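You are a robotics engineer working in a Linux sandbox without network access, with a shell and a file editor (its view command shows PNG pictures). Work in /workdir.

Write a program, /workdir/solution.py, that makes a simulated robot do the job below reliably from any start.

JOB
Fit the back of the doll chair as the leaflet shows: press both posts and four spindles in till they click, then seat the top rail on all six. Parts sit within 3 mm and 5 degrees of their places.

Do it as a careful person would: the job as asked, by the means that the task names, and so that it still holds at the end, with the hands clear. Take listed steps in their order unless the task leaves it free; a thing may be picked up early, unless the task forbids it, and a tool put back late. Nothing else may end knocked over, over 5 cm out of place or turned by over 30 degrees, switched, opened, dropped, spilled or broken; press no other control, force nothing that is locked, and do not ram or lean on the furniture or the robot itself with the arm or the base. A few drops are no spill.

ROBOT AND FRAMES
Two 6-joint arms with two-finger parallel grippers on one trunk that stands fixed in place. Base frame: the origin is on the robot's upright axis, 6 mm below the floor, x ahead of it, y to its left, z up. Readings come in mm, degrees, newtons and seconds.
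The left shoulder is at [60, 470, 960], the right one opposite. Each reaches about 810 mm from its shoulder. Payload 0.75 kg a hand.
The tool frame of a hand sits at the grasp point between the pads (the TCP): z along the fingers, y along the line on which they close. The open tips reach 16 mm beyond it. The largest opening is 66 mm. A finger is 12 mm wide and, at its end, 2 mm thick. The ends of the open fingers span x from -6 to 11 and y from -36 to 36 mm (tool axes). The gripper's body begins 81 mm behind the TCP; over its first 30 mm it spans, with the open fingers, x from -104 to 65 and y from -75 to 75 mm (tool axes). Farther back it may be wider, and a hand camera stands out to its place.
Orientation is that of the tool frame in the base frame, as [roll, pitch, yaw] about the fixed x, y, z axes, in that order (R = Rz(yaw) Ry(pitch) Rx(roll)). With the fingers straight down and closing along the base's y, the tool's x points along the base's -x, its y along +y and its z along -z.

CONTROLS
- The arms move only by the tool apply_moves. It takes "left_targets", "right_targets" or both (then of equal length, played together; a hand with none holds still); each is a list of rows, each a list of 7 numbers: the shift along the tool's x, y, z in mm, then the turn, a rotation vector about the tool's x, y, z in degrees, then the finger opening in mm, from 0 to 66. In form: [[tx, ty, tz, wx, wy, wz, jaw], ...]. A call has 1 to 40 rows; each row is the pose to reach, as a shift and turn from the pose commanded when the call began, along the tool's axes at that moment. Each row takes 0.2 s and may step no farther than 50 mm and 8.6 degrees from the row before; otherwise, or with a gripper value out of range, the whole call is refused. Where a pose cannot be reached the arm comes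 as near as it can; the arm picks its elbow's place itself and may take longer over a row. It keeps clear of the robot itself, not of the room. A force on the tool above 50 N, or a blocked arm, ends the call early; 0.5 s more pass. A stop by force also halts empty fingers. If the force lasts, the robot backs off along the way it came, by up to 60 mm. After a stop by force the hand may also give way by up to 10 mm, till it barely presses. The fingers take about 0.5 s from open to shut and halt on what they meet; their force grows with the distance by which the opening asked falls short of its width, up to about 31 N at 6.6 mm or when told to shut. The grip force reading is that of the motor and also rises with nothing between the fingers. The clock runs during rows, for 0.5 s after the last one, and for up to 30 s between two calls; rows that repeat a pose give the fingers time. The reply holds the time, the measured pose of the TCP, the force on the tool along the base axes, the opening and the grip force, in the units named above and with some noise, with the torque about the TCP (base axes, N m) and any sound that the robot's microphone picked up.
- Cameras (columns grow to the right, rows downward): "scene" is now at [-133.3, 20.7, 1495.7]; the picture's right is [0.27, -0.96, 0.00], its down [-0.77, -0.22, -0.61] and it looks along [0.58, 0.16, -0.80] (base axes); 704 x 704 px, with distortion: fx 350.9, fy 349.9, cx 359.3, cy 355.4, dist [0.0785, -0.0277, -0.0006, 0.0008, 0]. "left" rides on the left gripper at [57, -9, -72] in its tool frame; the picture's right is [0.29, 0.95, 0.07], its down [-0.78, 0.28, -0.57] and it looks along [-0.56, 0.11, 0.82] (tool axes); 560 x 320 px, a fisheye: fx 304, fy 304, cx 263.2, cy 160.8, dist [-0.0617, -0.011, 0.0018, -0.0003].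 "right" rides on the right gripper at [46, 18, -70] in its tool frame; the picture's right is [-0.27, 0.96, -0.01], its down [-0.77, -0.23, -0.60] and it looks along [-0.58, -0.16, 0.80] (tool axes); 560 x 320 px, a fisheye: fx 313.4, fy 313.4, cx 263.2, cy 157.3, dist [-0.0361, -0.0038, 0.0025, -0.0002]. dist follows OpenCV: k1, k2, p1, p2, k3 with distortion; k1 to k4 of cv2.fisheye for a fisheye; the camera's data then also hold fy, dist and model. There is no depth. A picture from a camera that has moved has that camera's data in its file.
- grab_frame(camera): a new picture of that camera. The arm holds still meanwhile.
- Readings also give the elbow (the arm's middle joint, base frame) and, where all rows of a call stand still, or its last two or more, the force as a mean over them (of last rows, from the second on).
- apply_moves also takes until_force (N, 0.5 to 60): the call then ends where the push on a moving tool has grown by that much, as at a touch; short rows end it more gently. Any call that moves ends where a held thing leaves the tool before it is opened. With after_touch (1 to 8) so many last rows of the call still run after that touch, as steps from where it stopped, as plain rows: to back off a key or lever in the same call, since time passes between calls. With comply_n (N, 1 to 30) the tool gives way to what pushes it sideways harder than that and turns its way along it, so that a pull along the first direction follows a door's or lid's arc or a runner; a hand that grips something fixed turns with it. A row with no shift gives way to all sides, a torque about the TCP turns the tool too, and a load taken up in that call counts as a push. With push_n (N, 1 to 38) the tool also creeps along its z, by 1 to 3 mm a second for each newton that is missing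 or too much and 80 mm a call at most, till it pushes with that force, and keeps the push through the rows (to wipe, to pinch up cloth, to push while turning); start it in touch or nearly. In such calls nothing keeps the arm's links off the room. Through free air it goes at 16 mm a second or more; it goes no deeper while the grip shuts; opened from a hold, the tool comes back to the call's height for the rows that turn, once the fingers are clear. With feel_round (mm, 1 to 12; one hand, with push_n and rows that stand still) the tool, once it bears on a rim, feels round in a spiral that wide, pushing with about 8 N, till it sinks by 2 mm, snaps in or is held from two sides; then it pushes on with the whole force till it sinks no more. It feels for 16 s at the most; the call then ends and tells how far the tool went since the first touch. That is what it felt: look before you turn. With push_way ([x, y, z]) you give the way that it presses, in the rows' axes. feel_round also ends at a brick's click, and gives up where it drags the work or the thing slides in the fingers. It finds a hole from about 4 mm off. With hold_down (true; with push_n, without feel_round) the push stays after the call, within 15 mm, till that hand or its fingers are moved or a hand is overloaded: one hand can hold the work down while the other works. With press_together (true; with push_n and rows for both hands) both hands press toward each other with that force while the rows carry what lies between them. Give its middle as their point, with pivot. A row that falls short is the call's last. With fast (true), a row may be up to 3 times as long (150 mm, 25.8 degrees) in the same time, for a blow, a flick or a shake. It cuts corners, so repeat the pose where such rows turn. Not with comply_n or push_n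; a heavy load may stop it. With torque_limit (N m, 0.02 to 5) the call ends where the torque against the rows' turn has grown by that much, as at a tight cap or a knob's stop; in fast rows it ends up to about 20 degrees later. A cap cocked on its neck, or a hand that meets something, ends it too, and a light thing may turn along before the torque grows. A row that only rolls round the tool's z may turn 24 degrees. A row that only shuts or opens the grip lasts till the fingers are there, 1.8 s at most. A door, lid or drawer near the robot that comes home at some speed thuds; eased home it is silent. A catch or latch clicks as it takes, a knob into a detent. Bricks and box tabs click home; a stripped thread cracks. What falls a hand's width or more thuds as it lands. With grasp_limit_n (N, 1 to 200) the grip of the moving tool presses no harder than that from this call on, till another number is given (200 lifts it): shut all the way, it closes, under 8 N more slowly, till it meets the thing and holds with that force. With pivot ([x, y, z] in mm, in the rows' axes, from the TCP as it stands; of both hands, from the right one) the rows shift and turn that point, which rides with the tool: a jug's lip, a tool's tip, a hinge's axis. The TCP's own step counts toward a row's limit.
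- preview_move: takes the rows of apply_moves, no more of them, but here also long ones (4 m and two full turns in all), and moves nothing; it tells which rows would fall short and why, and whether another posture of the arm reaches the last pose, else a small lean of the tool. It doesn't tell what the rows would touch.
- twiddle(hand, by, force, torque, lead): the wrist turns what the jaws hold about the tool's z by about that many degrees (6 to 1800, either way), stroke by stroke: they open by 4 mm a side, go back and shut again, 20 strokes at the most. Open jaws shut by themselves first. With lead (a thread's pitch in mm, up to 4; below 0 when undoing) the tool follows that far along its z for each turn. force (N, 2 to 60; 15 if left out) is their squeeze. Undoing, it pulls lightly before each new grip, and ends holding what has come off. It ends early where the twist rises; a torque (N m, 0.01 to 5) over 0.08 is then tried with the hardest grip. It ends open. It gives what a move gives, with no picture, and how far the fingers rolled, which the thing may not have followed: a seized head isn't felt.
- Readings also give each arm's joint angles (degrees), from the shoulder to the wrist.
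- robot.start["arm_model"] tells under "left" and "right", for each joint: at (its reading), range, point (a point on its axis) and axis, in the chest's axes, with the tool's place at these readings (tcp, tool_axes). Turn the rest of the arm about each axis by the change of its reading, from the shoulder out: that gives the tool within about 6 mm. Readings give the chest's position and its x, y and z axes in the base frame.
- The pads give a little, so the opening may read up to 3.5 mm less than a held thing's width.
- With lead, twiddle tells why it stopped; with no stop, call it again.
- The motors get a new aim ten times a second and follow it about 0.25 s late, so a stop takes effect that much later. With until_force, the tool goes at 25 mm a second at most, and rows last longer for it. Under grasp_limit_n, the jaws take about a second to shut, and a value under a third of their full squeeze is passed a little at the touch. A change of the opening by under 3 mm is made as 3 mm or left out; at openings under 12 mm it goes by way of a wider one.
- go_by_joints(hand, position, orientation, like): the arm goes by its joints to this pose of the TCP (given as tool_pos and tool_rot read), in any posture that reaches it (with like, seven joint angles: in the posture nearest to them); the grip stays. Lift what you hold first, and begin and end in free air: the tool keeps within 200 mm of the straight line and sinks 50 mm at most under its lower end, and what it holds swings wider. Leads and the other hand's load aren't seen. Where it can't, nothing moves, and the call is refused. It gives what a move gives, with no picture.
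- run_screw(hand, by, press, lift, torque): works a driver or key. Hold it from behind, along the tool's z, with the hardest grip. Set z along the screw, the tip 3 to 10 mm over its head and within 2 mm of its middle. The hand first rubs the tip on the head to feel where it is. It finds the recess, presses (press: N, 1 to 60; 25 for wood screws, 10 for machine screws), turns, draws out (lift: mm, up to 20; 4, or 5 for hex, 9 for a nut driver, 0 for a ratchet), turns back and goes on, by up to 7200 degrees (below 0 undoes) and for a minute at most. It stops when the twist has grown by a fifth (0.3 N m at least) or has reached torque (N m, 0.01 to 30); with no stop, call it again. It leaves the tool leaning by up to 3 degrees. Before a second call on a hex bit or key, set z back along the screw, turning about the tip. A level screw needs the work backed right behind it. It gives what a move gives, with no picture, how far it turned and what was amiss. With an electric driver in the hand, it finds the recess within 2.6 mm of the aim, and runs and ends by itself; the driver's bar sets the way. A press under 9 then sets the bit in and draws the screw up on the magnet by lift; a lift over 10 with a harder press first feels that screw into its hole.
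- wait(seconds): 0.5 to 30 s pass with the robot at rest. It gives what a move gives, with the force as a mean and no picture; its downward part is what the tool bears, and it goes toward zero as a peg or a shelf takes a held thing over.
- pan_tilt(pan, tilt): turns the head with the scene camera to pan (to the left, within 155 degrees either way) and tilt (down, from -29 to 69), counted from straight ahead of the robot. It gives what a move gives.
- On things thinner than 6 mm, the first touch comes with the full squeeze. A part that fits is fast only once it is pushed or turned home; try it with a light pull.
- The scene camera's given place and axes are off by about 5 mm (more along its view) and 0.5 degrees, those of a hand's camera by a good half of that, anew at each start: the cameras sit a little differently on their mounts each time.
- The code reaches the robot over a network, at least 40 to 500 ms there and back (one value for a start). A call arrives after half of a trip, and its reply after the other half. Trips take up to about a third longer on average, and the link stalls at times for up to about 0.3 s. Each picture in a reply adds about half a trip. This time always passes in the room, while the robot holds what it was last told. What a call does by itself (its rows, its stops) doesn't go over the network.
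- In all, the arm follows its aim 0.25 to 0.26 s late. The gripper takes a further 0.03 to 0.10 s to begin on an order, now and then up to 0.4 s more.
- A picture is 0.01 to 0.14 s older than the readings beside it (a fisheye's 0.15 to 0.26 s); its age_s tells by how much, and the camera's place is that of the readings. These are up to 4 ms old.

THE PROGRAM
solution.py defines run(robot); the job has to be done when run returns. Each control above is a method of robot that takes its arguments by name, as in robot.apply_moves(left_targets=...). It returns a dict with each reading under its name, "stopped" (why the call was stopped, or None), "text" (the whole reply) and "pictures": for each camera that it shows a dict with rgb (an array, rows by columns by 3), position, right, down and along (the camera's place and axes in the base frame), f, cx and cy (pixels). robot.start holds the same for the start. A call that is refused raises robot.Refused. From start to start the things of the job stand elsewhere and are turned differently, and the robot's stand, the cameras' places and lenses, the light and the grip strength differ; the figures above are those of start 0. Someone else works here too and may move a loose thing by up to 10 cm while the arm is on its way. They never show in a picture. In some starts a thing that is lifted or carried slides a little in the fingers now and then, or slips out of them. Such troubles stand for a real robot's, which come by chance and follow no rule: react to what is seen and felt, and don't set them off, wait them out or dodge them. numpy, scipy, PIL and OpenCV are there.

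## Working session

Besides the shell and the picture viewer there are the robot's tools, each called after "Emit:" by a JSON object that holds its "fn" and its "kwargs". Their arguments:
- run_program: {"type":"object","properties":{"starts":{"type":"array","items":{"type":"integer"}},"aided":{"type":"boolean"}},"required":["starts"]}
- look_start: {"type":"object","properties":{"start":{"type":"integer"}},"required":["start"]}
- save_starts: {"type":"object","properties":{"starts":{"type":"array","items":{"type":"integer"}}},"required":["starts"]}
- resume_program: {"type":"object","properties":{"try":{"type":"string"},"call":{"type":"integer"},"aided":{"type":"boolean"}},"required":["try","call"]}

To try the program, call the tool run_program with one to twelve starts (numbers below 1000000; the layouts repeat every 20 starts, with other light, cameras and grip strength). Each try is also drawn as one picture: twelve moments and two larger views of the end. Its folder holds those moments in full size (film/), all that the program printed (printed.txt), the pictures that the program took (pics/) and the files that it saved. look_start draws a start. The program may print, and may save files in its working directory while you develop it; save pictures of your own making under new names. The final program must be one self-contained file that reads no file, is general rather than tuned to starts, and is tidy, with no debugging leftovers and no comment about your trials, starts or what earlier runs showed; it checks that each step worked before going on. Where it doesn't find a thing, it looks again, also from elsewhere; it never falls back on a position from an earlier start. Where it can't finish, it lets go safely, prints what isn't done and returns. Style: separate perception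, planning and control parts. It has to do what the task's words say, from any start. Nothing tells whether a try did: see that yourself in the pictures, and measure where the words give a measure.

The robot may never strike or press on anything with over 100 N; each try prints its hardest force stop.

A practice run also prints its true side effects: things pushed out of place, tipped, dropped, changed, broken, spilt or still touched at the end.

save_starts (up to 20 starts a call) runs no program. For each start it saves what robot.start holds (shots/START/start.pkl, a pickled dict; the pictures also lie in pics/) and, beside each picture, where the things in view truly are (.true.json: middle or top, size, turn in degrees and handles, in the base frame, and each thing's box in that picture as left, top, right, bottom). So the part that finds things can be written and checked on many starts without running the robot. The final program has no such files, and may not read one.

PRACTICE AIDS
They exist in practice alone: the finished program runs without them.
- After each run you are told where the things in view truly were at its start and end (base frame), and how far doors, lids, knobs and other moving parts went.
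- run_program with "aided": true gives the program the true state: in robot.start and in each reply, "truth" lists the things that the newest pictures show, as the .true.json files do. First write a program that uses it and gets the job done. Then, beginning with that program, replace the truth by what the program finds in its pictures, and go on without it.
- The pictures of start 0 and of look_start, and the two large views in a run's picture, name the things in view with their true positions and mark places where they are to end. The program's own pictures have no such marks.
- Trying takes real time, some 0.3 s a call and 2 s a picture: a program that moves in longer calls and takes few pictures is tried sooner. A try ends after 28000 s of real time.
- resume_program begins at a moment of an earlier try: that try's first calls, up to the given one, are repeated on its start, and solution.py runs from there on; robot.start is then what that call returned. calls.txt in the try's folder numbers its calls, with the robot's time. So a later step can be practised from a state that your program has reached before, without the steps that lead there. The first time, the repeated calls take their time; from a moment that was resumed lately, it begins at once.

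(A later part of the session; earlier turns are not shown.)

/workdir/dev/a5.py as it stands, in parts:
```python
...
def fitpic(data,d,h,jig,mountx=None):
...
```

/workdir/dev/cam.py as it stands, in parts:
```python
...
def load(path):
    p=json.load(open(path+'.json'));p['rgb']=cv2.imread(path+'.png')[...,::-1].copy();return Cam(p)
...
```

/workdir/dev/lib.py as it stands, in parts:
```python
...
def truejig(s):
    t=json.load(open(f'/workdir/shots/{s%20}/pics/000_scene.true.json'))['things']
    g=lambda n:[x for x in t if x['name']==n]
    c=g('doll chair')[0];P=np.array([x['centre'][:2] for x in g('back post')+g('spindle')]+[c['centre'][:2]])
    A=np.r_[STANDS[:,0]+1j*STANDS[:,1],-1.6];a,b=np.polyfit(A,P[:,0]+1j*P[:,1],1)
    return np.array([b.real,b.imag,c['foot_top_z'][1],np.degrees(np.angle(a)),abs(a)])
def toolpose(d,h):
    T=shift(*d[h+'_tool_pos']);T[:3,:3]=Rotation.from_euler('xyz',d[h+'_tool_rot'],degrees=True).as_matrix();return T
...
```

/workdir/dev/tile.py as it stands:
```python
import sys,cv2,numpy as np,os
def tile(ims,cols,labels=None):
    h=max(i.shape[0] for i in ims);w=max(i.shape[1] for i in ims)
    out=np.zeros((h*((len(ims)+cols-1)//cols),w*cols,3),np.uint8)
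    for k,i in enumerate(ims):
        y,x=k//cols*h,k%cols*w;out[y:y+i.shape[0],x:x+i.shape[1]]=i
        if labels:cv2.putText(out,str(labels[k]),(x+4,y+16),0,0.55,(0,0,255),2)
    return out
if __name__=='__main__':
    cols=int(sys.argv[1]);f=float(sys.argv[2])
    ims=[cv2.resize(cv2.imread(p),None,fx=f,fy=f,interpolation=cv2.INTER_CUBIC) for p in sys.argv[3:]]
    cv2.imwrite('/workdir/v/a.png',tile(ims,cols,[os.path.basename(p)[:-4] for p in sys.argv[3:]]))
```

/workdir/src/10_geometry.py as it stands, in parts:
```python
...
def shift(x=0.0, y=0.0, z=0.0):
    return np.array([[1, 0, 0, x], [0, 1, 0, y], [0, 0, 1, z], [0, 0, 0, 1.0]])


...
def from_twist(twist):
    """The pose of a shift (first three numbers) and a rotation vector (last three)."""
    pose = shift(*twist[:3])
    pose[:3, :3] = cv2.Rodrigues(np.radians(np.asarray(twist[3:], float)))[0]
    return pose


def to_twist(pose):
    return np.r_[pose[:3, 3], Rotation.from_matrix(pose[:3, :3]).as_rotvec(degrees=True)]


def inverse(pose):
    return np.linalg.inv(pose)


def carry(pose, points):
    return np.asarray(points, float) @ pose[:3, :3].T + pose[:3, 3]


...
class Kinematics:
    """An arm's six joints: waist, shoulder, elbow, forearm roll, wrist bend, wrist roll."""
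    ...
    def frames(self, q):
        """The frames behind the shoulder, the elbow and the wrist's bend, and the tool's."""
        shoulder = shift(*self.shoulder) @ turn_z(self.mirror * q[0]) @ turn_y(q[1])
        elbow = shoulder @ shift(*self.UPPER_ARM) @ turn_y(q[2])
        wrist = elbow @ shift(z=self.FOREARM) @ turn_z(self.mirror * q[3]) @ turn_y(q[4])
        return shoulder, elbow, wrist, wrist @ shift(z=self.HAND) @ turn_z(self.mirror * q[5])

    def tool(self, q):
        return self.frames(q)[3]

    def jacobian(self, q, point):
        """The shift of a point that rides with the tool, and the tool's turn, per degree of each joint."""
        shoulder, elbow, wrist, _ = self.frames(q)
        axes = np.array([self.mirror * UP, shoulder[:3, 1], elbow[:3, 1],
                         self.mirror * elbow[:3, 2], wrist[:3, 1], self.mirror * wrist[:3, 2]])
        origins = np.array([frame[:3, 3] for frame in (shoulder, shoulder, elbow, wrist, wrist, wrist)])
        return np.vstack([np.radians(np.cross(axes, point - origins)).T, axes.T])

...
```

```bash
cd /workdir; cat dev/lib.py dev/kin.py dev/base1.py; cat dev/a5.py
```

```text
import glob,json,pickle,sys,time,os
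sys.path.insert(0,'/workdir/dev')
for _f in sorted(glob.glob('/workdir/src/*.py')): exec(compile(open(_f).read(),_f,'exec'))
from tile import tile
np.set_printoptions(precision=2,suppress=True,linewidth=200)
def loadpic(path):
    p=json.load(open(path+'.json'));p['rgb']=cv2.imread(path+'.png')[...,::-1].copy();return p
def big(pic,f=2): return cv2.resize(np.clip(pic.rgb,0,255).astype(np.uint8)[...,::-1],None,fx=f,fy=f,interpolation=cv2.INTER_CUBIC)
def dots(im,uv,col,f=2,r=1,th=-1):
    for u in np.asarray(uv).reshape(-1,2):
        if np.abs(u).max()<5000: cv2.circle(im,(int(round(((u[0]+.5)*f-.5)*8)),int(round(((u[1]+.5)*f-.5)*8))),int(r*8),col,th,cv2.LINE_AA,3)
def truejig(s):
    t=json.load(open(f'/workdir/shots/{s%20}/pics/000_scene.true.json'))['things']
    g=lambda n:[x for x in t if x['name']==n]
    c=g('doll chair')[0];P=np.array([x['centre'][:2] for x in g('back post')+g('spindle')]+[c['centre'][:2]])
    A=np.r_[STANDS[:,0]+1j*STANDS[:,1],-1.6];a,b=np.polyfit(A,P[:,0]+1j*P[:,1],1)
    return np.array([b.real,b.imag,c['foot_top_z'][1],np.degrees(np.angle(a)),abs(a)])
def toolpose(d,h):
    T=shift(*d[h+'_tool_pos']);T[:3,:3]=Rotation.from_euler('xyz',d[h+'_tool_rot'],degrees=True).as_matrix();return T
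def warp(pic,M,O,A,B,w,h):
    u,v=np.meshgrid(np.arange(w),np.arange(h));uv=pic.project(carry(M,np.array(O)+u[...,None]*np.array(A)+v[...,None]*np.array(B))).astype(np.float32)
    return np.clip(cv2.remap(pic.rgb,uv[...,0],uv[...,1],cv2.INTER_CUBIC),0,255).astype(np.uint8)[...,::-1].copy()
def stickview(pic,M,shape,r=8,grid=True):
    eye=inverse(M)[:3,3];a=unit(np.cross(eye,UP))
    im=warp(pic,M,-16*a+[0,0,110],a/r,-UP/r,32*r,130*r)
    e=shape.edges(eye);n=np.cross(a,UP);w=e.points-eye;X=eye-w*((eye@n)/(w@n))[:,None]
    dots(im,np.c_[(X@a+16)*r,(110-X[:,2])*r],(0,0,255),1,1)
    if grid:
        for z in range(-10,110,10):cv2.putText(im,f'-{z}',(0,(110-z)*r+4),0,.4,(255,0,0),1)
    return im
import numpy as np
from scipy.spatial.transform import Rotation as Ro
def rx(a):
    c,s=np.cos(np.radians(a)),np.sin(np.radians(a));return np.array([[1,0,0],[0,c,-s],[0,s,c]])
def ry(a):
    c,s=np.cos(np.radians(a)),np.sin(np.radians(a));return np.array([[c,0,s],[0,1,0],[-s,0,c]])
def rz(a):
    c,s=np.cos(np.radians(a)),np.sin(np.radians(a));return np.array([[c,-s,0],[s,c,0],[0,0,1]])
class Kin:
    LO=np.array([-175,-104,14,-175,-105,-175.]);HI=np.array([175,70,178,175,126,175.])
    def __init__(s,h):
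        s.m=-1 if h=='left' else 1
        s.S=np.array([60.,-470*s.m,960]);s.U=np.array([59.55,0,300.]);s.F=300.;s.T=199.75
    def chain(s,q):
        R1=rz(s.m*q[0]);R2=R1@ry(q[1]);E=s.S+R2@s.U;R3=R2@ry(q[2]);W=E+R3[:,2]*s.F
        R4=R3@rz(s.m*q[3]);R5=R4@ry(q[4]);R=R5@rz(s.m*q[5]);p=W+R[:,2]*s.T
        ax=[np.array([0,0,s.m]),R1[:,1],R1[:,1],s.m*R3[:,2],R4[:,1],s.m*R[:,2]]
        return p,R,np.array([s.S,s.S,E,W,W,W]),np.array(ax)
    def fk(s,q): return s.chain(q)[:2]
    def jac(s,q):
        p,R,P,A=s.chain(q);return np.vstack([np.cross(A,p-P).T,A.T])
    def ik(s,p,R,near):
        W=np.asarray(p)-R[:,2]*s.T-s.S;a=np.degrees(np.arctan2(W[1],W[0]));r=np.hypot(W[0],W[1]);D=np.linalg.norm(W)
        U=np.linalg.norm(s.U);k=np.degrees(np.arctan2(s.U[0],s.U[2]))
        c=(D*D-U*U-s.F**2)/(2*U*s.F)
        if abs(c)>1:return None
        b=np.arccos(c);q2=np.degrees(np.arctan2(r,W[2])-np.arctan2(s.F*np.sin(b),U+s.F*np.cos(b)))-k;q3=np.degrees(b)+k
        M=(rz(a)@ry(q2+q3)).T@R
        best=None
        for sg in(1,-1):
            q5=np.degrees(np.arctan2(sg*np.hypot(M[0,2],M[1,2]),M[2,2]));q4=np.degrees(np.arctan2(sg*M[1,2],sg*M[0,2]));q6=np.degrees(np.arctan2(sg*M[2,1],-sg*M[2,0]))
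            q=np.array([s.m*a,q2,q3,s.m*q4,q5,s.m*q6])
            if (q<s.LO).any() or (q>s.HI).any():continue
            if best is None or np.abs(q-near).sum()<np.abs(best-near).sum():best=q
        return best
import pickle, time
np.set_printoptions(precision=2,suppress=True,linewidth=200)
LOG=[]
DOWN=np.diag([-1.,1,-1])
def ori(yaw,dip=90,roll=0): return rz(yaw)@ry(dip-90)@DOWN@rz(roll)
class Arm:
    def __init__(s,robot,h):
        s.r=robot;s.h=h;s.K=Kin(h);s.read(robot.start);s.cp=s.p.copy();s.cR=s.R.copy();s.jaw=s.gap;s.qc=s.q.copy()
    def read(s,d):
        h=s.h;s.d=d;s.q=np.delete(d[h+'_joint angles'],2)
        s.p=np.array(d[h+'_tool_pos'],float);s.R=Ro.from_euler('xyz',d[h+'_tool_rot'],degrees=True).as_matrix();s.gap=d[h+'_finger_gap']
    def done(s,d,q,tag=''):
        s.read(d);s.qc=np.array(q,float);s.cp,s.cR=s.K.fk(q)
        LOG.append(('move',s.h,s.qc.copy(),d))
        extra=[l for l in d['text'].split('\n') if not l.startswith(('t:','left_','right_','chest','head','left joints','right joints'))]
        print(tag,s.h[0],'t',d['t'],'err',s.p-s.cp,'F',d[s.h+'_contact_force'],'gap',s.gap,d[s.h+'_grip_force'],'dq',s.q-s.qc,d['stopped'] or '',extra or '')
        return d
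    def jump(s,p,R):
        q=s.K.ik(p,R,s.q)
        d=s.r.go_by_joints(hand=s.h,position=[float(x) for x in p],orientation=Ro.from_matrix(R).as_euler('xyz',degrees=True).tolist(),like=np.insert(q,2,0).tolist())
        return s.done(d,q,'jump')
    def play(s,qs,jaw=None,**kw):
        if jaw is not None:s.jaw=jaw
        for i in range(0,len(qs),40):
            rows=[]
            for q in qs[i:i+40]:
                p,R=s.K.fk(q);rows.append([*(s.cR.T@(p-s.cp)).tolist(),*Ro.from_matrix(s.cR.T@R).as_rotvec(degrees=True).tolist(),float(s.jaw)])
            d=s.done(s.r.apply_moves(**{s.h+'_targets':rows},**kw),q)
        return d
    def goq(s,q,jaw=None,step=4,hold=0,**kw):
        n=max(1,int(np.ceil(np.max(np.abs(q-s.qc)*[1.3,1.3,1.1,.5,.9,.5])/step)))
        while True:
            qs=[s.qc+(q-s.qc)*k/n for k in range(n+1)];P=[s.K.fk(x) for x in qs]
            if all(np.linalg.norm(a[0]-b[0])<45 and Ro.from_matrix(a[1].T@b[1]).magnitude()<np.radians(7) for a,b in zip(P,P[1:])):break
            n+=1
        return s.play(qs[1:]+[q]*hold,jaw,**kw)
    def go(s,p=None,R=None,jaw=None,**kw):
        q=s.K.ik(s.cp if p is None else np.array(p,float),s.cR if R is None else R,s.qc)
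        if q is None: print('unreachable',p);return None
        return s.goq(q,jaw,**kw)
def grab(robot,c):
    d=robot.grab_frame(camera=c);LOG.append(('pic',c,d));return d['pictures'][c]
def save(): pickle.dump(LOG,open('log.pkl','wb'))
def run(robot):
    try: main(robot)
    finally: save()
from lib import *
def jigpose(j): return shift(*j[:3])@turn_z(j[3])@sized(j[4])
def fitpic(data,d,h,jig,mountx=None):
    pic=Picture(data);T=toolpose(d,h);mount=inverse(T)@pic.told_pose;gap=d[h+'_finger_gap'];J=jigpose(jig)
    bodies=[Body('f',FINGERS[1]),Body('f',FINGERS[-1]),Body('seat',SEAT,0.5,list(zip(HOLES,HOLE_RADII)))]+[Body(f's{k}',POST if k<2 else SPINDLE) for k in range(6)]
    def fn(x):
        C=inverse(mount@from_twist(x[6:]));W=C@inverse(T@from_twist(x[:6]))@J
        return np.array([C@shift(y=gap/2),C@shift(y=-gap/2),W]+[W@shift(*p) for p in STANDS])
    ft=ShapeFitter(pic,bodies,fn);x=np.zeros(12);P=np.diag(np.array([7,7,7,3,3,3,1.5,1.5,4,.2,.2,.2])**2)
    r=ft.fit({'f'},x,P);t=time.time()
    r2=ft.fit({b.name for b in bodies}-{'f'},r.state,r.covariance)
    im=big(pic,1.15)
    if r2:
        m=Marks(pic,bodies,{b.name for b in bodies},fn(r2.state),ft.slopes);m.search(3,ft.spots);o,f=m.match(np.zeros((1,len(m.pixels))),1.);ok=f[0]>.3
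        dots(im,m.pixels[ok],(0,255,0),1.15,1);dots(im,m.pixels[~ok],(0,0,255),1.15,1)
    return r2,im,time.time()-t
if __name__=='__main__':
  LOG=pickle.load(open('/workdir/runs/003_start0/log.pkl','rb'));ims=[];jig=truejig(0);print(jig)
  for e in LOG:
    if e[0]=='move':d=e[3];continue
    h=e[1]
    if h=='scene' or len(ims)>=15:continue
    r,im,t=fitpic(e[2]['pictures'][h],d,h,jig);ims.append(im)
    print(h[0],np.delete(d[h+'_joint angles'],2),r.state[:6],np.sqrt(np.diag(r.covariance))[:6],int(sum(r.found.values())),int(sum(r.expected.values())),round(r.surprise,1),round(t,2))
  cv2.imwrite('/workdir/v/a.png',tile(ims,3))
```

View /workdir/start0/pics/000_scene.png

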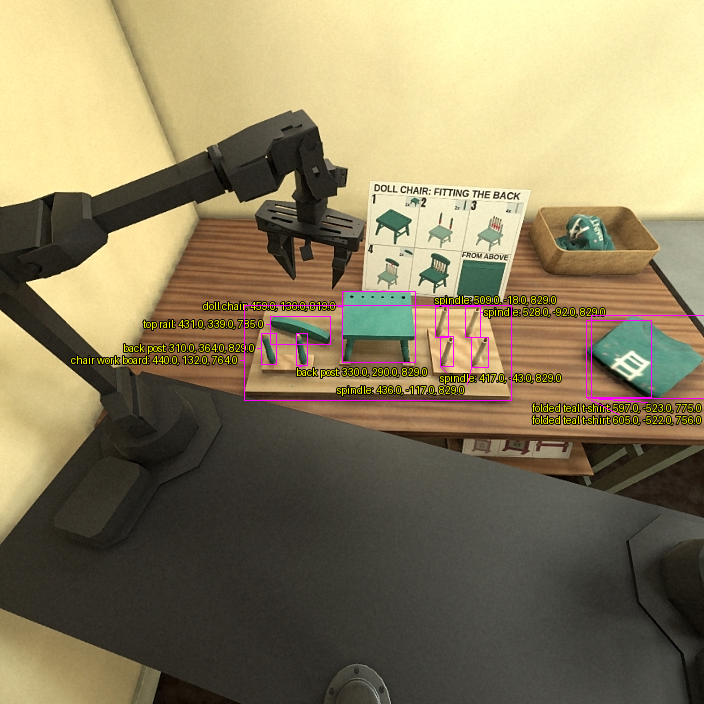

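```bash
cd /workdir/dev; python a5.py; cat ba.py; cat reach.py; cat e2.py; cat ../shots/0/pics/000_scene.true.json | head -c 3000
```

```text
[460.39 136.38 873.    14.69   1.  ]
l [ 34.7  16.3 107.5   1.8  11.7  -2.2] [ 2.2  -2.35  3.56  0.01  1.13  2.02] [0.16 0.17 0.35 0.18 0.21 0.16] 296 300 1.1 0.24
l [34.6 13.9 97.9  0.2 38.8 -0.5] [ 1.62 -0.26  2.27 -0.88  1.12  1.68] [0.24 0.23 0.4  0.19 0.22 0.16] 338 376 0.7 0.28
l [ 45.   21.3  86.3 -25.9  53.7  56.9] [-1.08  0.45  0.86 -1.64 -0.79  1.31] [0.45 0.32 0.37 0.23 0.32 0.17] 199 202 0.6 0.18
l [ 50.6  28.5  89.9 -52.5  53.8  95.4] [-3.52 -1.78 -0.2  -0.84 -1.85  1.25] [0.2  0.22 0.34 0.24 0.24 0.18] 214 214 1.0 0.17
l [ 43.8  27.2  66.9 -12.6  80.3  59.6] [-0.59  0.82  0.22 -1.85 -1.22  0.56] [0.68 0.55 0.39 0.27 0.34 0.18] 197 202 0.6 0.18
l [ 23.4  15.2 104.2  42.5  34.8 -67.1] [ 1.01 -3.62  3.8   1.    1.29  1.7 ] [0.17 0.23 0.41 0.19 0.2  0.16] 254 269 1.2 0.22
l [ 33.3  13.  120.4  -6.6 -12.9   5.5] [ 3.19 -4.16  4.08  0.61  1.15  1.97] [0.18 0.19 0.37 0.18 0.22 0.18] 271 277 1.5 0.21
l [ 17.4 -18.9 151.6 -65.8 -15.5  54.4] [ 0.64  0.86  3.36 -0.44  1.05  1.8 ] [0.29 0.32 0.61 0.18 0.2  0.17] 320 427 0.8 0.29
l [ 73.2  -3.7 145.2 -70.6  59.4 134.2] [-7.15 -5.21  0.52  0.42 -2.33  1.21] [0.24 0.24 0.37 0.21 0.21 0.17] 268 331 2.4 0.24
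r [ 55.1  36.6  74.3 -11.6  20.6  14.3] [ 0.52 -7.4  -2.66 -0.43 -0.25  3.76] [0.36 0.35 0.38 0.23 0.25 0.16] 202 208 2.9 0.18
r [ 53.   43.3  72.   75.7   2.2 -76.4] [ -2.37 -10.17  -2.58   0.6   -0.61   3.92] [0.48 0.46 0.46 0.37 0.34 0.3 ] 135 137 4.2 0.16
r [ 63.   28.7  83.  -40.2  36.3  59.2] [ 0.28 -7.09 -0.24 -0.33  1.33  3.48] [0.34 0.24 0.37 0.18 0.22 0.15] 278 317 2.6 0.24
r [ 45.3  30.1  81.1  33.7  32.  -47.6] [-1.05 -5.88 -4.43 -0.64 -1.57  3.54] [0.22 0.3  0.45 0.19 0.2  0.15] 350 379 2.8 0.26
r [52.4 20.8 83.2 -1.3 48.   3.1] [ 0.91 -2.91 -2.1  -1.78 -0.36  3.27] [0.25 0.24 0.4  0.18 0.2  0.14] 464 551 1.8 0.34
r [ 46.4   6.4 138.7   3.2 -24.5  -2.1] [ -0.14 -11.19  -0.67   1.59  -0.41   3.8 ] [0.41 0.21 0.48 0.18 0.22 0.15] 344 419 4.5 0.31
from lib import *
from a5 import jigpose
class Nothing:
    def edges(s,eye): return Edges(np.zeros((0,3)),np.zeros((0,3)),np.zeros((0,3)),np.zeros(0,int))
    def hides(s,e,p,m): return np.zeros(len(p),bool)
names='sx sz backx y0 y1 y2 px py0 py1 sx0 sx1 sy0 sy1 standz len rp rs'.split()
g=np.array([1,16/18,57,66,37.5,12.5,-85.7,257.4,181.2,-85.7,9.5,-161.9,-238.1,-90.3,1,1,1.])
sg=np.array([.02,.2,2,2,2,2,2,2,2,2,2,2,2,2,.02,.05,.05]);g0=g.copy()
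items=[]
for run in('003_start0','002_start0'):
  for e in pickle.load(open(f'/workdir/runs/{run}/log.pkl','rb')):
    if e[0]=='move':d=e[-1];continue
    if e[1]!='scene':items.append([e[2]['pictures'][e[1]],d,e[1],truejig(0),None])
for s in range(20):
  d=pickle.load(open(f'/workdir/shots/{s}/start.pkl','rb'))
  for h in('left','right'):items.append([d['pictures'][h],d,h,truejig(s),None,s])
bodies=[Body('f',FINGERS[1]),Body('f',FINGERS[-1]),Body('seat',SEAT,-0.1)]+[Body(f's{k}',POST if k<2 else SPINDLE) for k in range(6)]+[Body('h',Nothing(),0,[(np.zeros(3),r)]) for r in HOLE_RADII]
allb={b.name for b in bodies};sx=np.array([7,7,7,3,3,3,1.5,1.5,4,.2,.2,.2])
for it in range(5):
  H=np.diag(1/sg**2);b=(g0-g)/sg**2;rs=[];ar=[]
  for item in items:
    data,d,h,jig,x=item[:5]
    if x is False:continue
    pic=Picture(data);T=toolpose(d,h);mount=inverse(T)@pic.told_pose;gap=d[h+'_finger_gap'];J=jigpose(jig)
    def fn(x,g):
        C=inverse(mount@from_twist(x[6:]));W=C@inverse(T@from_twist(x[:6]))@J
        st=[(g[6],g[7]),(g[6],g[8]),(g[9],g[11]),(g[9],g[12]),(g[10],g[11]),(g[10],g[12])]
        return np.array([C@shift(y=gap/2),C@shift(y=-gap/2),W@np.diag([g[0],1,g[1],1])]+[W@shift(*p,g[13])@np.diag([g[15+(k>1)],g[15+(k>1)],g[14],1]) for k,p in enumerate(st)]+[W@shift(g[2],y) for y in(g[3],g[4],g[5],-g[5],-g[4],-g[3])])
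    ft=ShapeFitter(pic,bodies,lambda x:fn(x,g))
    if x is None or it==2:
        r=ft.fit({'f'},np.zeros(12),np.diag(sx**2));r=ft.fit(allb-{'f'},r.state,r.covariance)
        if r is None or r.found['seat']<60 or sum(r.found.values())<.55*sum(r.expected.values()): item[4]=False;continue
        x=r.state
    v=np.r_[x,g];f=lambda v:fn(v[:12],v[12:]);M=f(v);sl=np.array([(f(v+1e-4*e)-M)/1e-4 for e in np.eye(len(v))])
    m=Marks(pic,bodies,allb,M,sl);m.search(6,ft.spots);(o,),(w,)=m.match(np.zeros((1,len(m.pixels))),[2.5,2,1.5,1,1][it])
    A=(w/m.noise**2*m.slopes.T);Hh=A@m.slopes;bb=A@o;Hh[:12,:12]+=np.diag(1/sx**2);bb[:12]-=x/sx**2
    K=Hh[12:,:12]@inverse(Hh[:12,:12]);H+=Hh[12:,12:]-K@Hh[:12,12:];b+=bb[12:]-K@bb[:12]
    item[4]=x;ar.append((item,inverse(Hh[:12,:12])@bb[:12],K.T));rs.append(np.c_[o,w,m.owner])
  dg=np.linalg.solve(H,b);g=g+dg
  for item,a,K in ar:item[4]=item[4]+a-K@dg
  rs=np.vstack(rs);print(len(ar),' '.join(f'{n}={v:.3f}' for n,v in zip(names,g)))
  print([ (round(np.median(np.abs(rs[(rs[:,2]==k)&(rs[:,1]>.3),0])),2),round(np.mean(rs[rs[:,2]==k,1]>.3),2)) for k in (2,3,5,9,10)])
for item in items:
    if item[4] is not False and len(item)>5:print(item[5],item[2][0],item[4][:6])
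pickle.dump([(i[1],i[2],i[3],i[4],i[5] if len(i)>5 else 0) for i in items if i[4] is not False],open('ba.pkl','wb'))
import json,sys;sys.path.insert(0,'/workdir/dev')
from kin import *
S={'l':np.array([60,470,960.]),'r':np.array([60,-470,960.])}
def maxdip(h,p,yaws,lim=596):
    for dip in range(90,-1,-2):
        for y in yaws:
            z=np.array([np.cos(np.radians(y))*np.cos(np.radians(dip)),np.sin(np.radians(y))*np.cos(np.radians(dip)),-np.sin(np.radians(dip))])
            if np.linalg.norm(p-205*z-S[h])<lim:return dip
    return -1
A=np.arange(-90,91,3)
for s in range(20):
    t=json.load(open(f'shots/{s}/pics/000_scene.true.json'))['things']
    g=lambda n:[x for x in t if x['name']==n]
    c=g('doll chair')[0];yaw=c['yaw']+90;sc=g('chair work board')[0]['size'][0]/629;C=np.array([*c['centre'][:2],c['foot_top_z'][1]])
    H=[C+rz(yaw)@np.array([57,y,100])*sc for y in(66,37.5,12.5,-12.5,-37.5,-66)]
    sp=[np.array(x['centre'])+[0,0,45] for x in g('spindle')];po=[np.array(x['centre'])+[0,0,45] for x in g('back post')]
    r=g('top rail')[0];rc=C+rz(yaw)@np.array([57,0,135])*sc
    print(f'{s:2d} yaw{yaw:4.0f} L sp',[maxdip('l',p,A) for p in sp],'h20',[maxdip('l',p,[yaw-20]) for p in H],'h5free',maxdip('l',H[5],A),'| R sp',min(maxdip('r',p,A) for p in sp),'h20',[maxdip('r',p,[yaw+20]) for p in H[1:5]],'h35',[maxdip('r',p,[yaw+35]) for p in H[1:5]],'| rail pick',maxdip('l',np.array(r['centre'])+[0,0,30],[r['yaw'],r['yaw']+180]),'L',maxdip('l',rc,[yaw-90]),'R',maxdip('r',rc,[yaw+90]))
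def main(robot):
    L=Arm(robot,'left');R=Arm(robot,'right')
    L.jump([300,330,1130],ori(-30,70));R.jump([330,-400,1100],ori(20,70))
    grab(robot,'scene')
    for A,p,o in((L,[480,170,1000],ori(-20,35)),(R,[440,-60,1000],ori(30,25))):
        A.go(p,o,hold=2);q0=A.qc.copy()
        A.done(robot.wait(seconds=3),A.qc,'wait')
        for k in [*range(1,8),*range(6,-8,-1),*range(-6,1)]:
            A.goq(q0+0.2*k*np.array([1,1,-1,1,1,1]),hold=2)
        A.done(robot.wait(seconds=3),A.qc,'wait')
        if A is L:A.go([300,330,1130],ori(-30,70))
    R.go([330,-400,1100],ori(20,70))
    H=np.array([517,152,873.])
    for A,poses in((L,[(-35,45,[-20,15,50]),(-35,60,[-40,30,80]),(0,60,[-40,0,80]),(15,45,[-30,0,40]),(15,75,[-60,0,130]),(-60,50,[-30,50,60]),(-35,30,[-30,30,60]),(-35,35,[-150,170,70]),(10,35,[-230,130,40])]),
                   (R,[(50,40,[-70,-90,60]),(55,25,[-40,-60,55]),(30,45,[-120,-130,70]),(70,45,[-70,-150,70]),(50,60,[-120,-190,110]),(45,30,[-150,-310,30])])):
        for yaw,dip,off in poses:
            if A.go(H+off+[0,0,40],ori(yaw,dip)) and A.go(H+off,hold=2):
                grab(robot,A.h);A.go(H+off+[0,0,40])
        if A is L:A.go([300,330,1130],ori(-30,70))
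    R.go([380,-110,1100],ori(70,35))
    for o in (ori(-20,35),ori(-20,0,90),ori(-20,35,45),ori(-20,35,-45)):
        L.go([440,60,1100],o,jaw=12,hold=2);grab(robot,'right');grab(robot,'left');grab(robot,'scene')
{"time_s": 0.0, "things": [{"name": "top rail", "centre": [431.0, 339.0, 785.0], "size": [168.0, 19.0, 38.0], "yaw": 84.0, "tilt": 0, "foot_top_z": [766.0, 804.0], "box": [270, 316, 330, 344]}, {"name": "back post", "centre": [310.0, 364.0, 829.0], "size": [20.0, 20.0, 118.0], "yaw": 92.0, "tilt": 0, "foot_top_z": [771.0, 888.0], "box": [261, 333, 276, 364]}, {"name": "back post", "centre": [330.0, 290.0, 829.0], "size": [20.0, 20.0, 118.0], "yaw": -105.0, "tilt": 0, "foot_top_z": [771.0, 888.0], "box": [296, 333, 307, 365]}, {"name": "spindle", "centre": [417.0, -43.0, 829.0], "size": [17.0, 17.0, 118.0], "yaw": 3.0, "tilt": 0, "foot_top_z": [771.0, 888.0], "box": [440, 336, 453, 366]}, {"name": "spindle", "centre": [436.0, -117.0, 829.0], "size": [17.0, 17.0, 118.0], "yaw": 164.0, "tilt": 0, "foot_top_z": [771.0, 888.0], "box": [471, 337, 488, 367]}, {"name": "spindle", "centre": [509.0, -18.0, 829.0], "size": [17.0, 17.0, 118.0], "yaw": 107.0, "tilt": 0, "foot_top_z": [771.0, 888.0], "box": [435, 306, 448, 337]}, {"name": "spindle", "centre": [528.0, -92.0, 829.0], "size": [17.0, 17.0, 118.0], "yaw": 23.0, "tilt": 0, "foot_top_z": [771.0, 888.0], "box": [465, 306, 480, 337]}, {"name": "doll chair", "centre": [459.0, 136.0, 819.0], "size": [171.0, 151.0, 108.0], "yaw": -75.0, "tilt": 0, "foot_top_z": [765.0, 873.0], "box": [342, 291, 415, 362]}, {"name": "folded teal t-shirt", "centre": [597.0, -523.0, 775.0], "corners": [[464.0, -508.0, 775.0], [607.0, -651.0, 781.0], [723.0, -506.0, 783.0], [551.0, -400.0, 775.0]], "top_z": 786.0, "box": [591, 315, 704, 398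]}, {"name": "folded teal t-shirt", "centre": [605.0, -522.0, 756.0], "corners": [[475.0, -501.0, 757.0], [609.0, -648.0, 762.0], [731.0, -511.0, 763.0], [566.0, -398.0, 758.0]], "top_z": 766.0, "box": [586, 320, 651, 397]}, {"name": "chair work board", "centre": [440.0, 132.0, 764.0], "size": [631.0, 287.0, 37.0], "yaw": -75.0, "tilt": 0, "foot_top_z": [746.0, 783.0], "box": [244, 305, 511, 400]}]}
```

```bash
cd /workdir/dev; cat > a7.py <<'E'
from lib import *
from a5 import fitpic
D={'left':[],'right':[]};jig=truejig(0)
for run in('003_start0','002_start0'):
  for e in pickle.load(open(f'/workdir/runs/{run}/log.pkl','rb')):
    if e[0]=='move':d=e[-1];continue
    h=e[1]
    if h=='scene':continue
    r,im,t=fitpic(e[2]['pictures'][h],d,h,jig)
    if r and sum(r.found.values())>100 and sum(r.found.values())>.6*sum(r.expected.values()):D[h].append((np.delete(d[h+'_joint angles'],2),r.state[:6],r.covariance[:6,:6],toolpose(d,h)))
pickle.dump(D,open('err0.pkl','wb'))
E
python a7.py; cat > a8.py <<'E'
from lib import *
from scipy.optimize import least_squares
D=pickle.load(open('err0.pkl','rb'))
def grav(K,q):
    sh,el,wr,t=K.frames(q)
    P=[(carry(sh,[20,0,200]),.8,1),(carry(el,[0,0,170]),.75,2),(carry(wr,[0,0,90]),.9,5)]
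    tau=np.zeros(6)
    for p,m,n in P:
        J=K.jacobian(q,p)[2]*180/np.pi/1000;J[n+1:]=0;tau-=J*m*9.81
    return tau
for h in D:
    K=Kinematics(h);print(h,len(D[h]))
    for name,sig in(('off',[2]*6+[1e-4]*12+[1e-4]*6),('off+sag',[2]*6+[.5]*6+[1e-4]*6+[1e-4]*6),('off+tool',[2]*6+[1e-4]*6+[3,3,3,2,2,2]+[1e-4]*6),('off+base',[2]*6+[1e-4]*12+[3,3,3,1,1,1]),('all',[2]*6+[.5]*6+[3,3,3,2,2,2]+[3,3,3,1,1,1])):
        sig=np.array(sig)
        def res(x):
            return np.array([to_twist(inverse(K.tool(q))@shift(*K.shoulder)@from_twist(x[18:])@shift(*-K.shoulder)@K.tool(q+x[:6]+x[6:12]*grav(K,q))@from_twist(x[12:18]))-e for q,e,c,T in D[h]])
        r=least_squares(lambda u:np.r_[(res(u*sig)/[.5,.5,.5,.2,.2,.2]).ravel(),u],np.zeros(24));x=r.x*sig
        print(name,round(r.cost,1),x[:6],x[6:12],x[12:18],x[18:],'rms',res(x).std(0))
    print(np.array([to_twist(inverse(K.tool(q))@T) for q,e,c,T in D[h]]).std(0))
    print(res(x))
E
python a8.py
```

```text
left 17
off 89.7 [ 0.43  0.64 -0.8  -1.71  1.25  0.02] [-0. -0. -0. -0.  0. -0.] [-0. -0.  0. -0. -0.  0.] [ 0. -0. -0.  0. -0.  0.] rms [0.58 0.89 1.04 0.08 0.18 0.1 ]
off+sag 69.2 [ 0.43  1.06 -0.88 -1.67  1.26  0.01] [ 0.   -0.05  0.01 -0.38 -0.09 -0.  ] [-0. -0.  0. -0. -0. -0.] [ 0. -0.  0.  0. -0. -0.] rms [0.59 0.9  0.74 0.09 0.14 0.07]
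off+tool 81.5 [ 0.38  0.55 -0.73 -1.65  1.27 -0.03] [ 0. -0. -0. -0.  0. -0.] [-0.03 -0.63  0.45 -0.04 -0.1   0.03] [ 0. -0.  0.  0. -0. -0.] rms [0.55 0.89 0.95 0.1  0.2  0.11]
off+base 42.1 [ 0.42  0.37 -0.27 -1.62  1.27  0.13] [ 0. -0.  0. -0.  0. -0.] [ 0. -0. -0.  0. -0. -0.] [ 2.72 -0.96 -0.83  0.03 -0.28 -0.1 ] rms [0.61 0.47 0.59 0.06 0.14 0.07]
all 32.0 [ 0.44  0.2  -0.54 -1.57  1.23  0.07] [ 0.   -0.02  0.08 -0.17 -0.    0.  ] [ 0.45 -0.29  0.2   0.05 -0.24 -0.07] [ 3.18 -0.5   0.96  0.31  0.09 -0.11] rms [0.53 0.39 0.49 0.1  0.14 0.09]
[0.21 0.32 0.27 0.04 0.04 0.04]
[[ 0.04 -0.33 -0.3  -0.01 -0.04 -0.11]
 [-0.14  0.11  0.21  0.04 -0.03 -0.04]
 [-0.52  0.16  0.19  0.06  0.09  0.06]
 [-0.32 -0.01  0.3   0.09  0.09  0.05]
 [-0.99  0.28  0.21  0.01  0.15  0.12]
 [ 0.3  -0.28 -0.18  0.05 -0.05 -0.08]
 [-0.23 -0.13 -0.18  0.02 -0.06 -0.13]
 [ 0.26  0.32  0.36  0.04 -0.12  0.05]
 [ 0.31 -0.1   0.34  0.12  0.24 -0.13]
 [ 1.38 -0.64 -0.82 -0.24 -0.18  0.03]
 [ 0.95 -0.55 -0.24 -0.12 -0.22  0.12]
 [ 0.1   0.11 -0.23 -0.18 -0.22 -0.08]
 [-0.17  1.13  0.45 -0.01  0.24  0.13]
 [-0.28  0.29 -1.16 -0.08  0.05  0.01]
 [-0.37 -0.12 -0.34 -0.03  0.06  0.08]
 [-0.16 -0.07  0.92  0.19  0.04 -0.  ]
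 [-0.07 -0.16  0.42  0.05 -0.01 -0.1 ]]
right 9
off 112.5 [-0.94 -0.32  0.24  2.6   0.03  0.73] [ 0. -0. -0. -0. -0. -0.] [ 0. -0.  0. -0. -0.  0.] [-0. -0. -0.  0.  0.  0.] rms [1.19 0.59 1.26 0.11 0.33 0.14]
off+sag 105.5 [-0.94  0.08  0.24  2.61  0.11  0.72] [ 0.   -0.05  0.01 -0.35 -0.5   0.  ] [ 0. -0.  0. -0. -0.  0.] [-0. -0. -0.  0.  0. -0.] rms [1.27 0.59 1.17 0.13 0.32 0.15]
off+tool 71.5 [-0.89 -0.29  0.11  2.58  0.23  0.39] [-0. -0. -0.  0.  0. -0.] [ 0.61 -0.73  0.16 -0.21 -0.52  0.39] [-0. -0. -0.  0.  0.  0.] rms [1.14 0.37 1.21 0.13 0.35 0.14]
off+base 42.2 [-0.77 -0.02 -0.7   2.48  0.24  0.52] [-0.  0. -0. -0.  0. -0.] [ 0. -0. -0.  0. -0.  0.] [-2.66 -3.22 -3.58  0.31  0.32 -0.19] rms [0.92 0.34 0.44 0.13 0.35 0.14]
all 37.2 [-0.64 -0.59 -0.28  2.44  0.17  0.25] [ 0.    0.04 -0.09 -0.35  0.15  0.  ] [ 0.58  0.03  0.4   0.3  -0.07  0.25] [-1.1  -4.07 -2.92  0.28  0.65 -0.16] rms [0.76 0.27 0.41 0.11 0.38 0.13]
[0.32 0.27 0.14 0.04 0.06 0.03]
[[-0.52 -0.16  0.66  0.06 -0.06  0.1 ]
 [ 0.59  0.09 -0.01 -0.1  -0.28 -0.03]
 [ 0.52  0.43  0.47 -0.12 -0.45  0.22]
 [-0.13  0.16 -0.15  0.19 -0.23 -0.13]
 [-0.03 -0.19 -0.42  0.03 -0.15 -0.11]
 [ 0.63  0.29  0.12  0.04 -0.04 -0.08]
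 [-0.05 -0.52 -0.24 -0.05  0.31 -0.14]
 [ 0.78 -0.01  0.28 -0.17 -0.03  0.17]
 [-1.83 -0.08 -0.7   0.11  0.92  0.01]]
```

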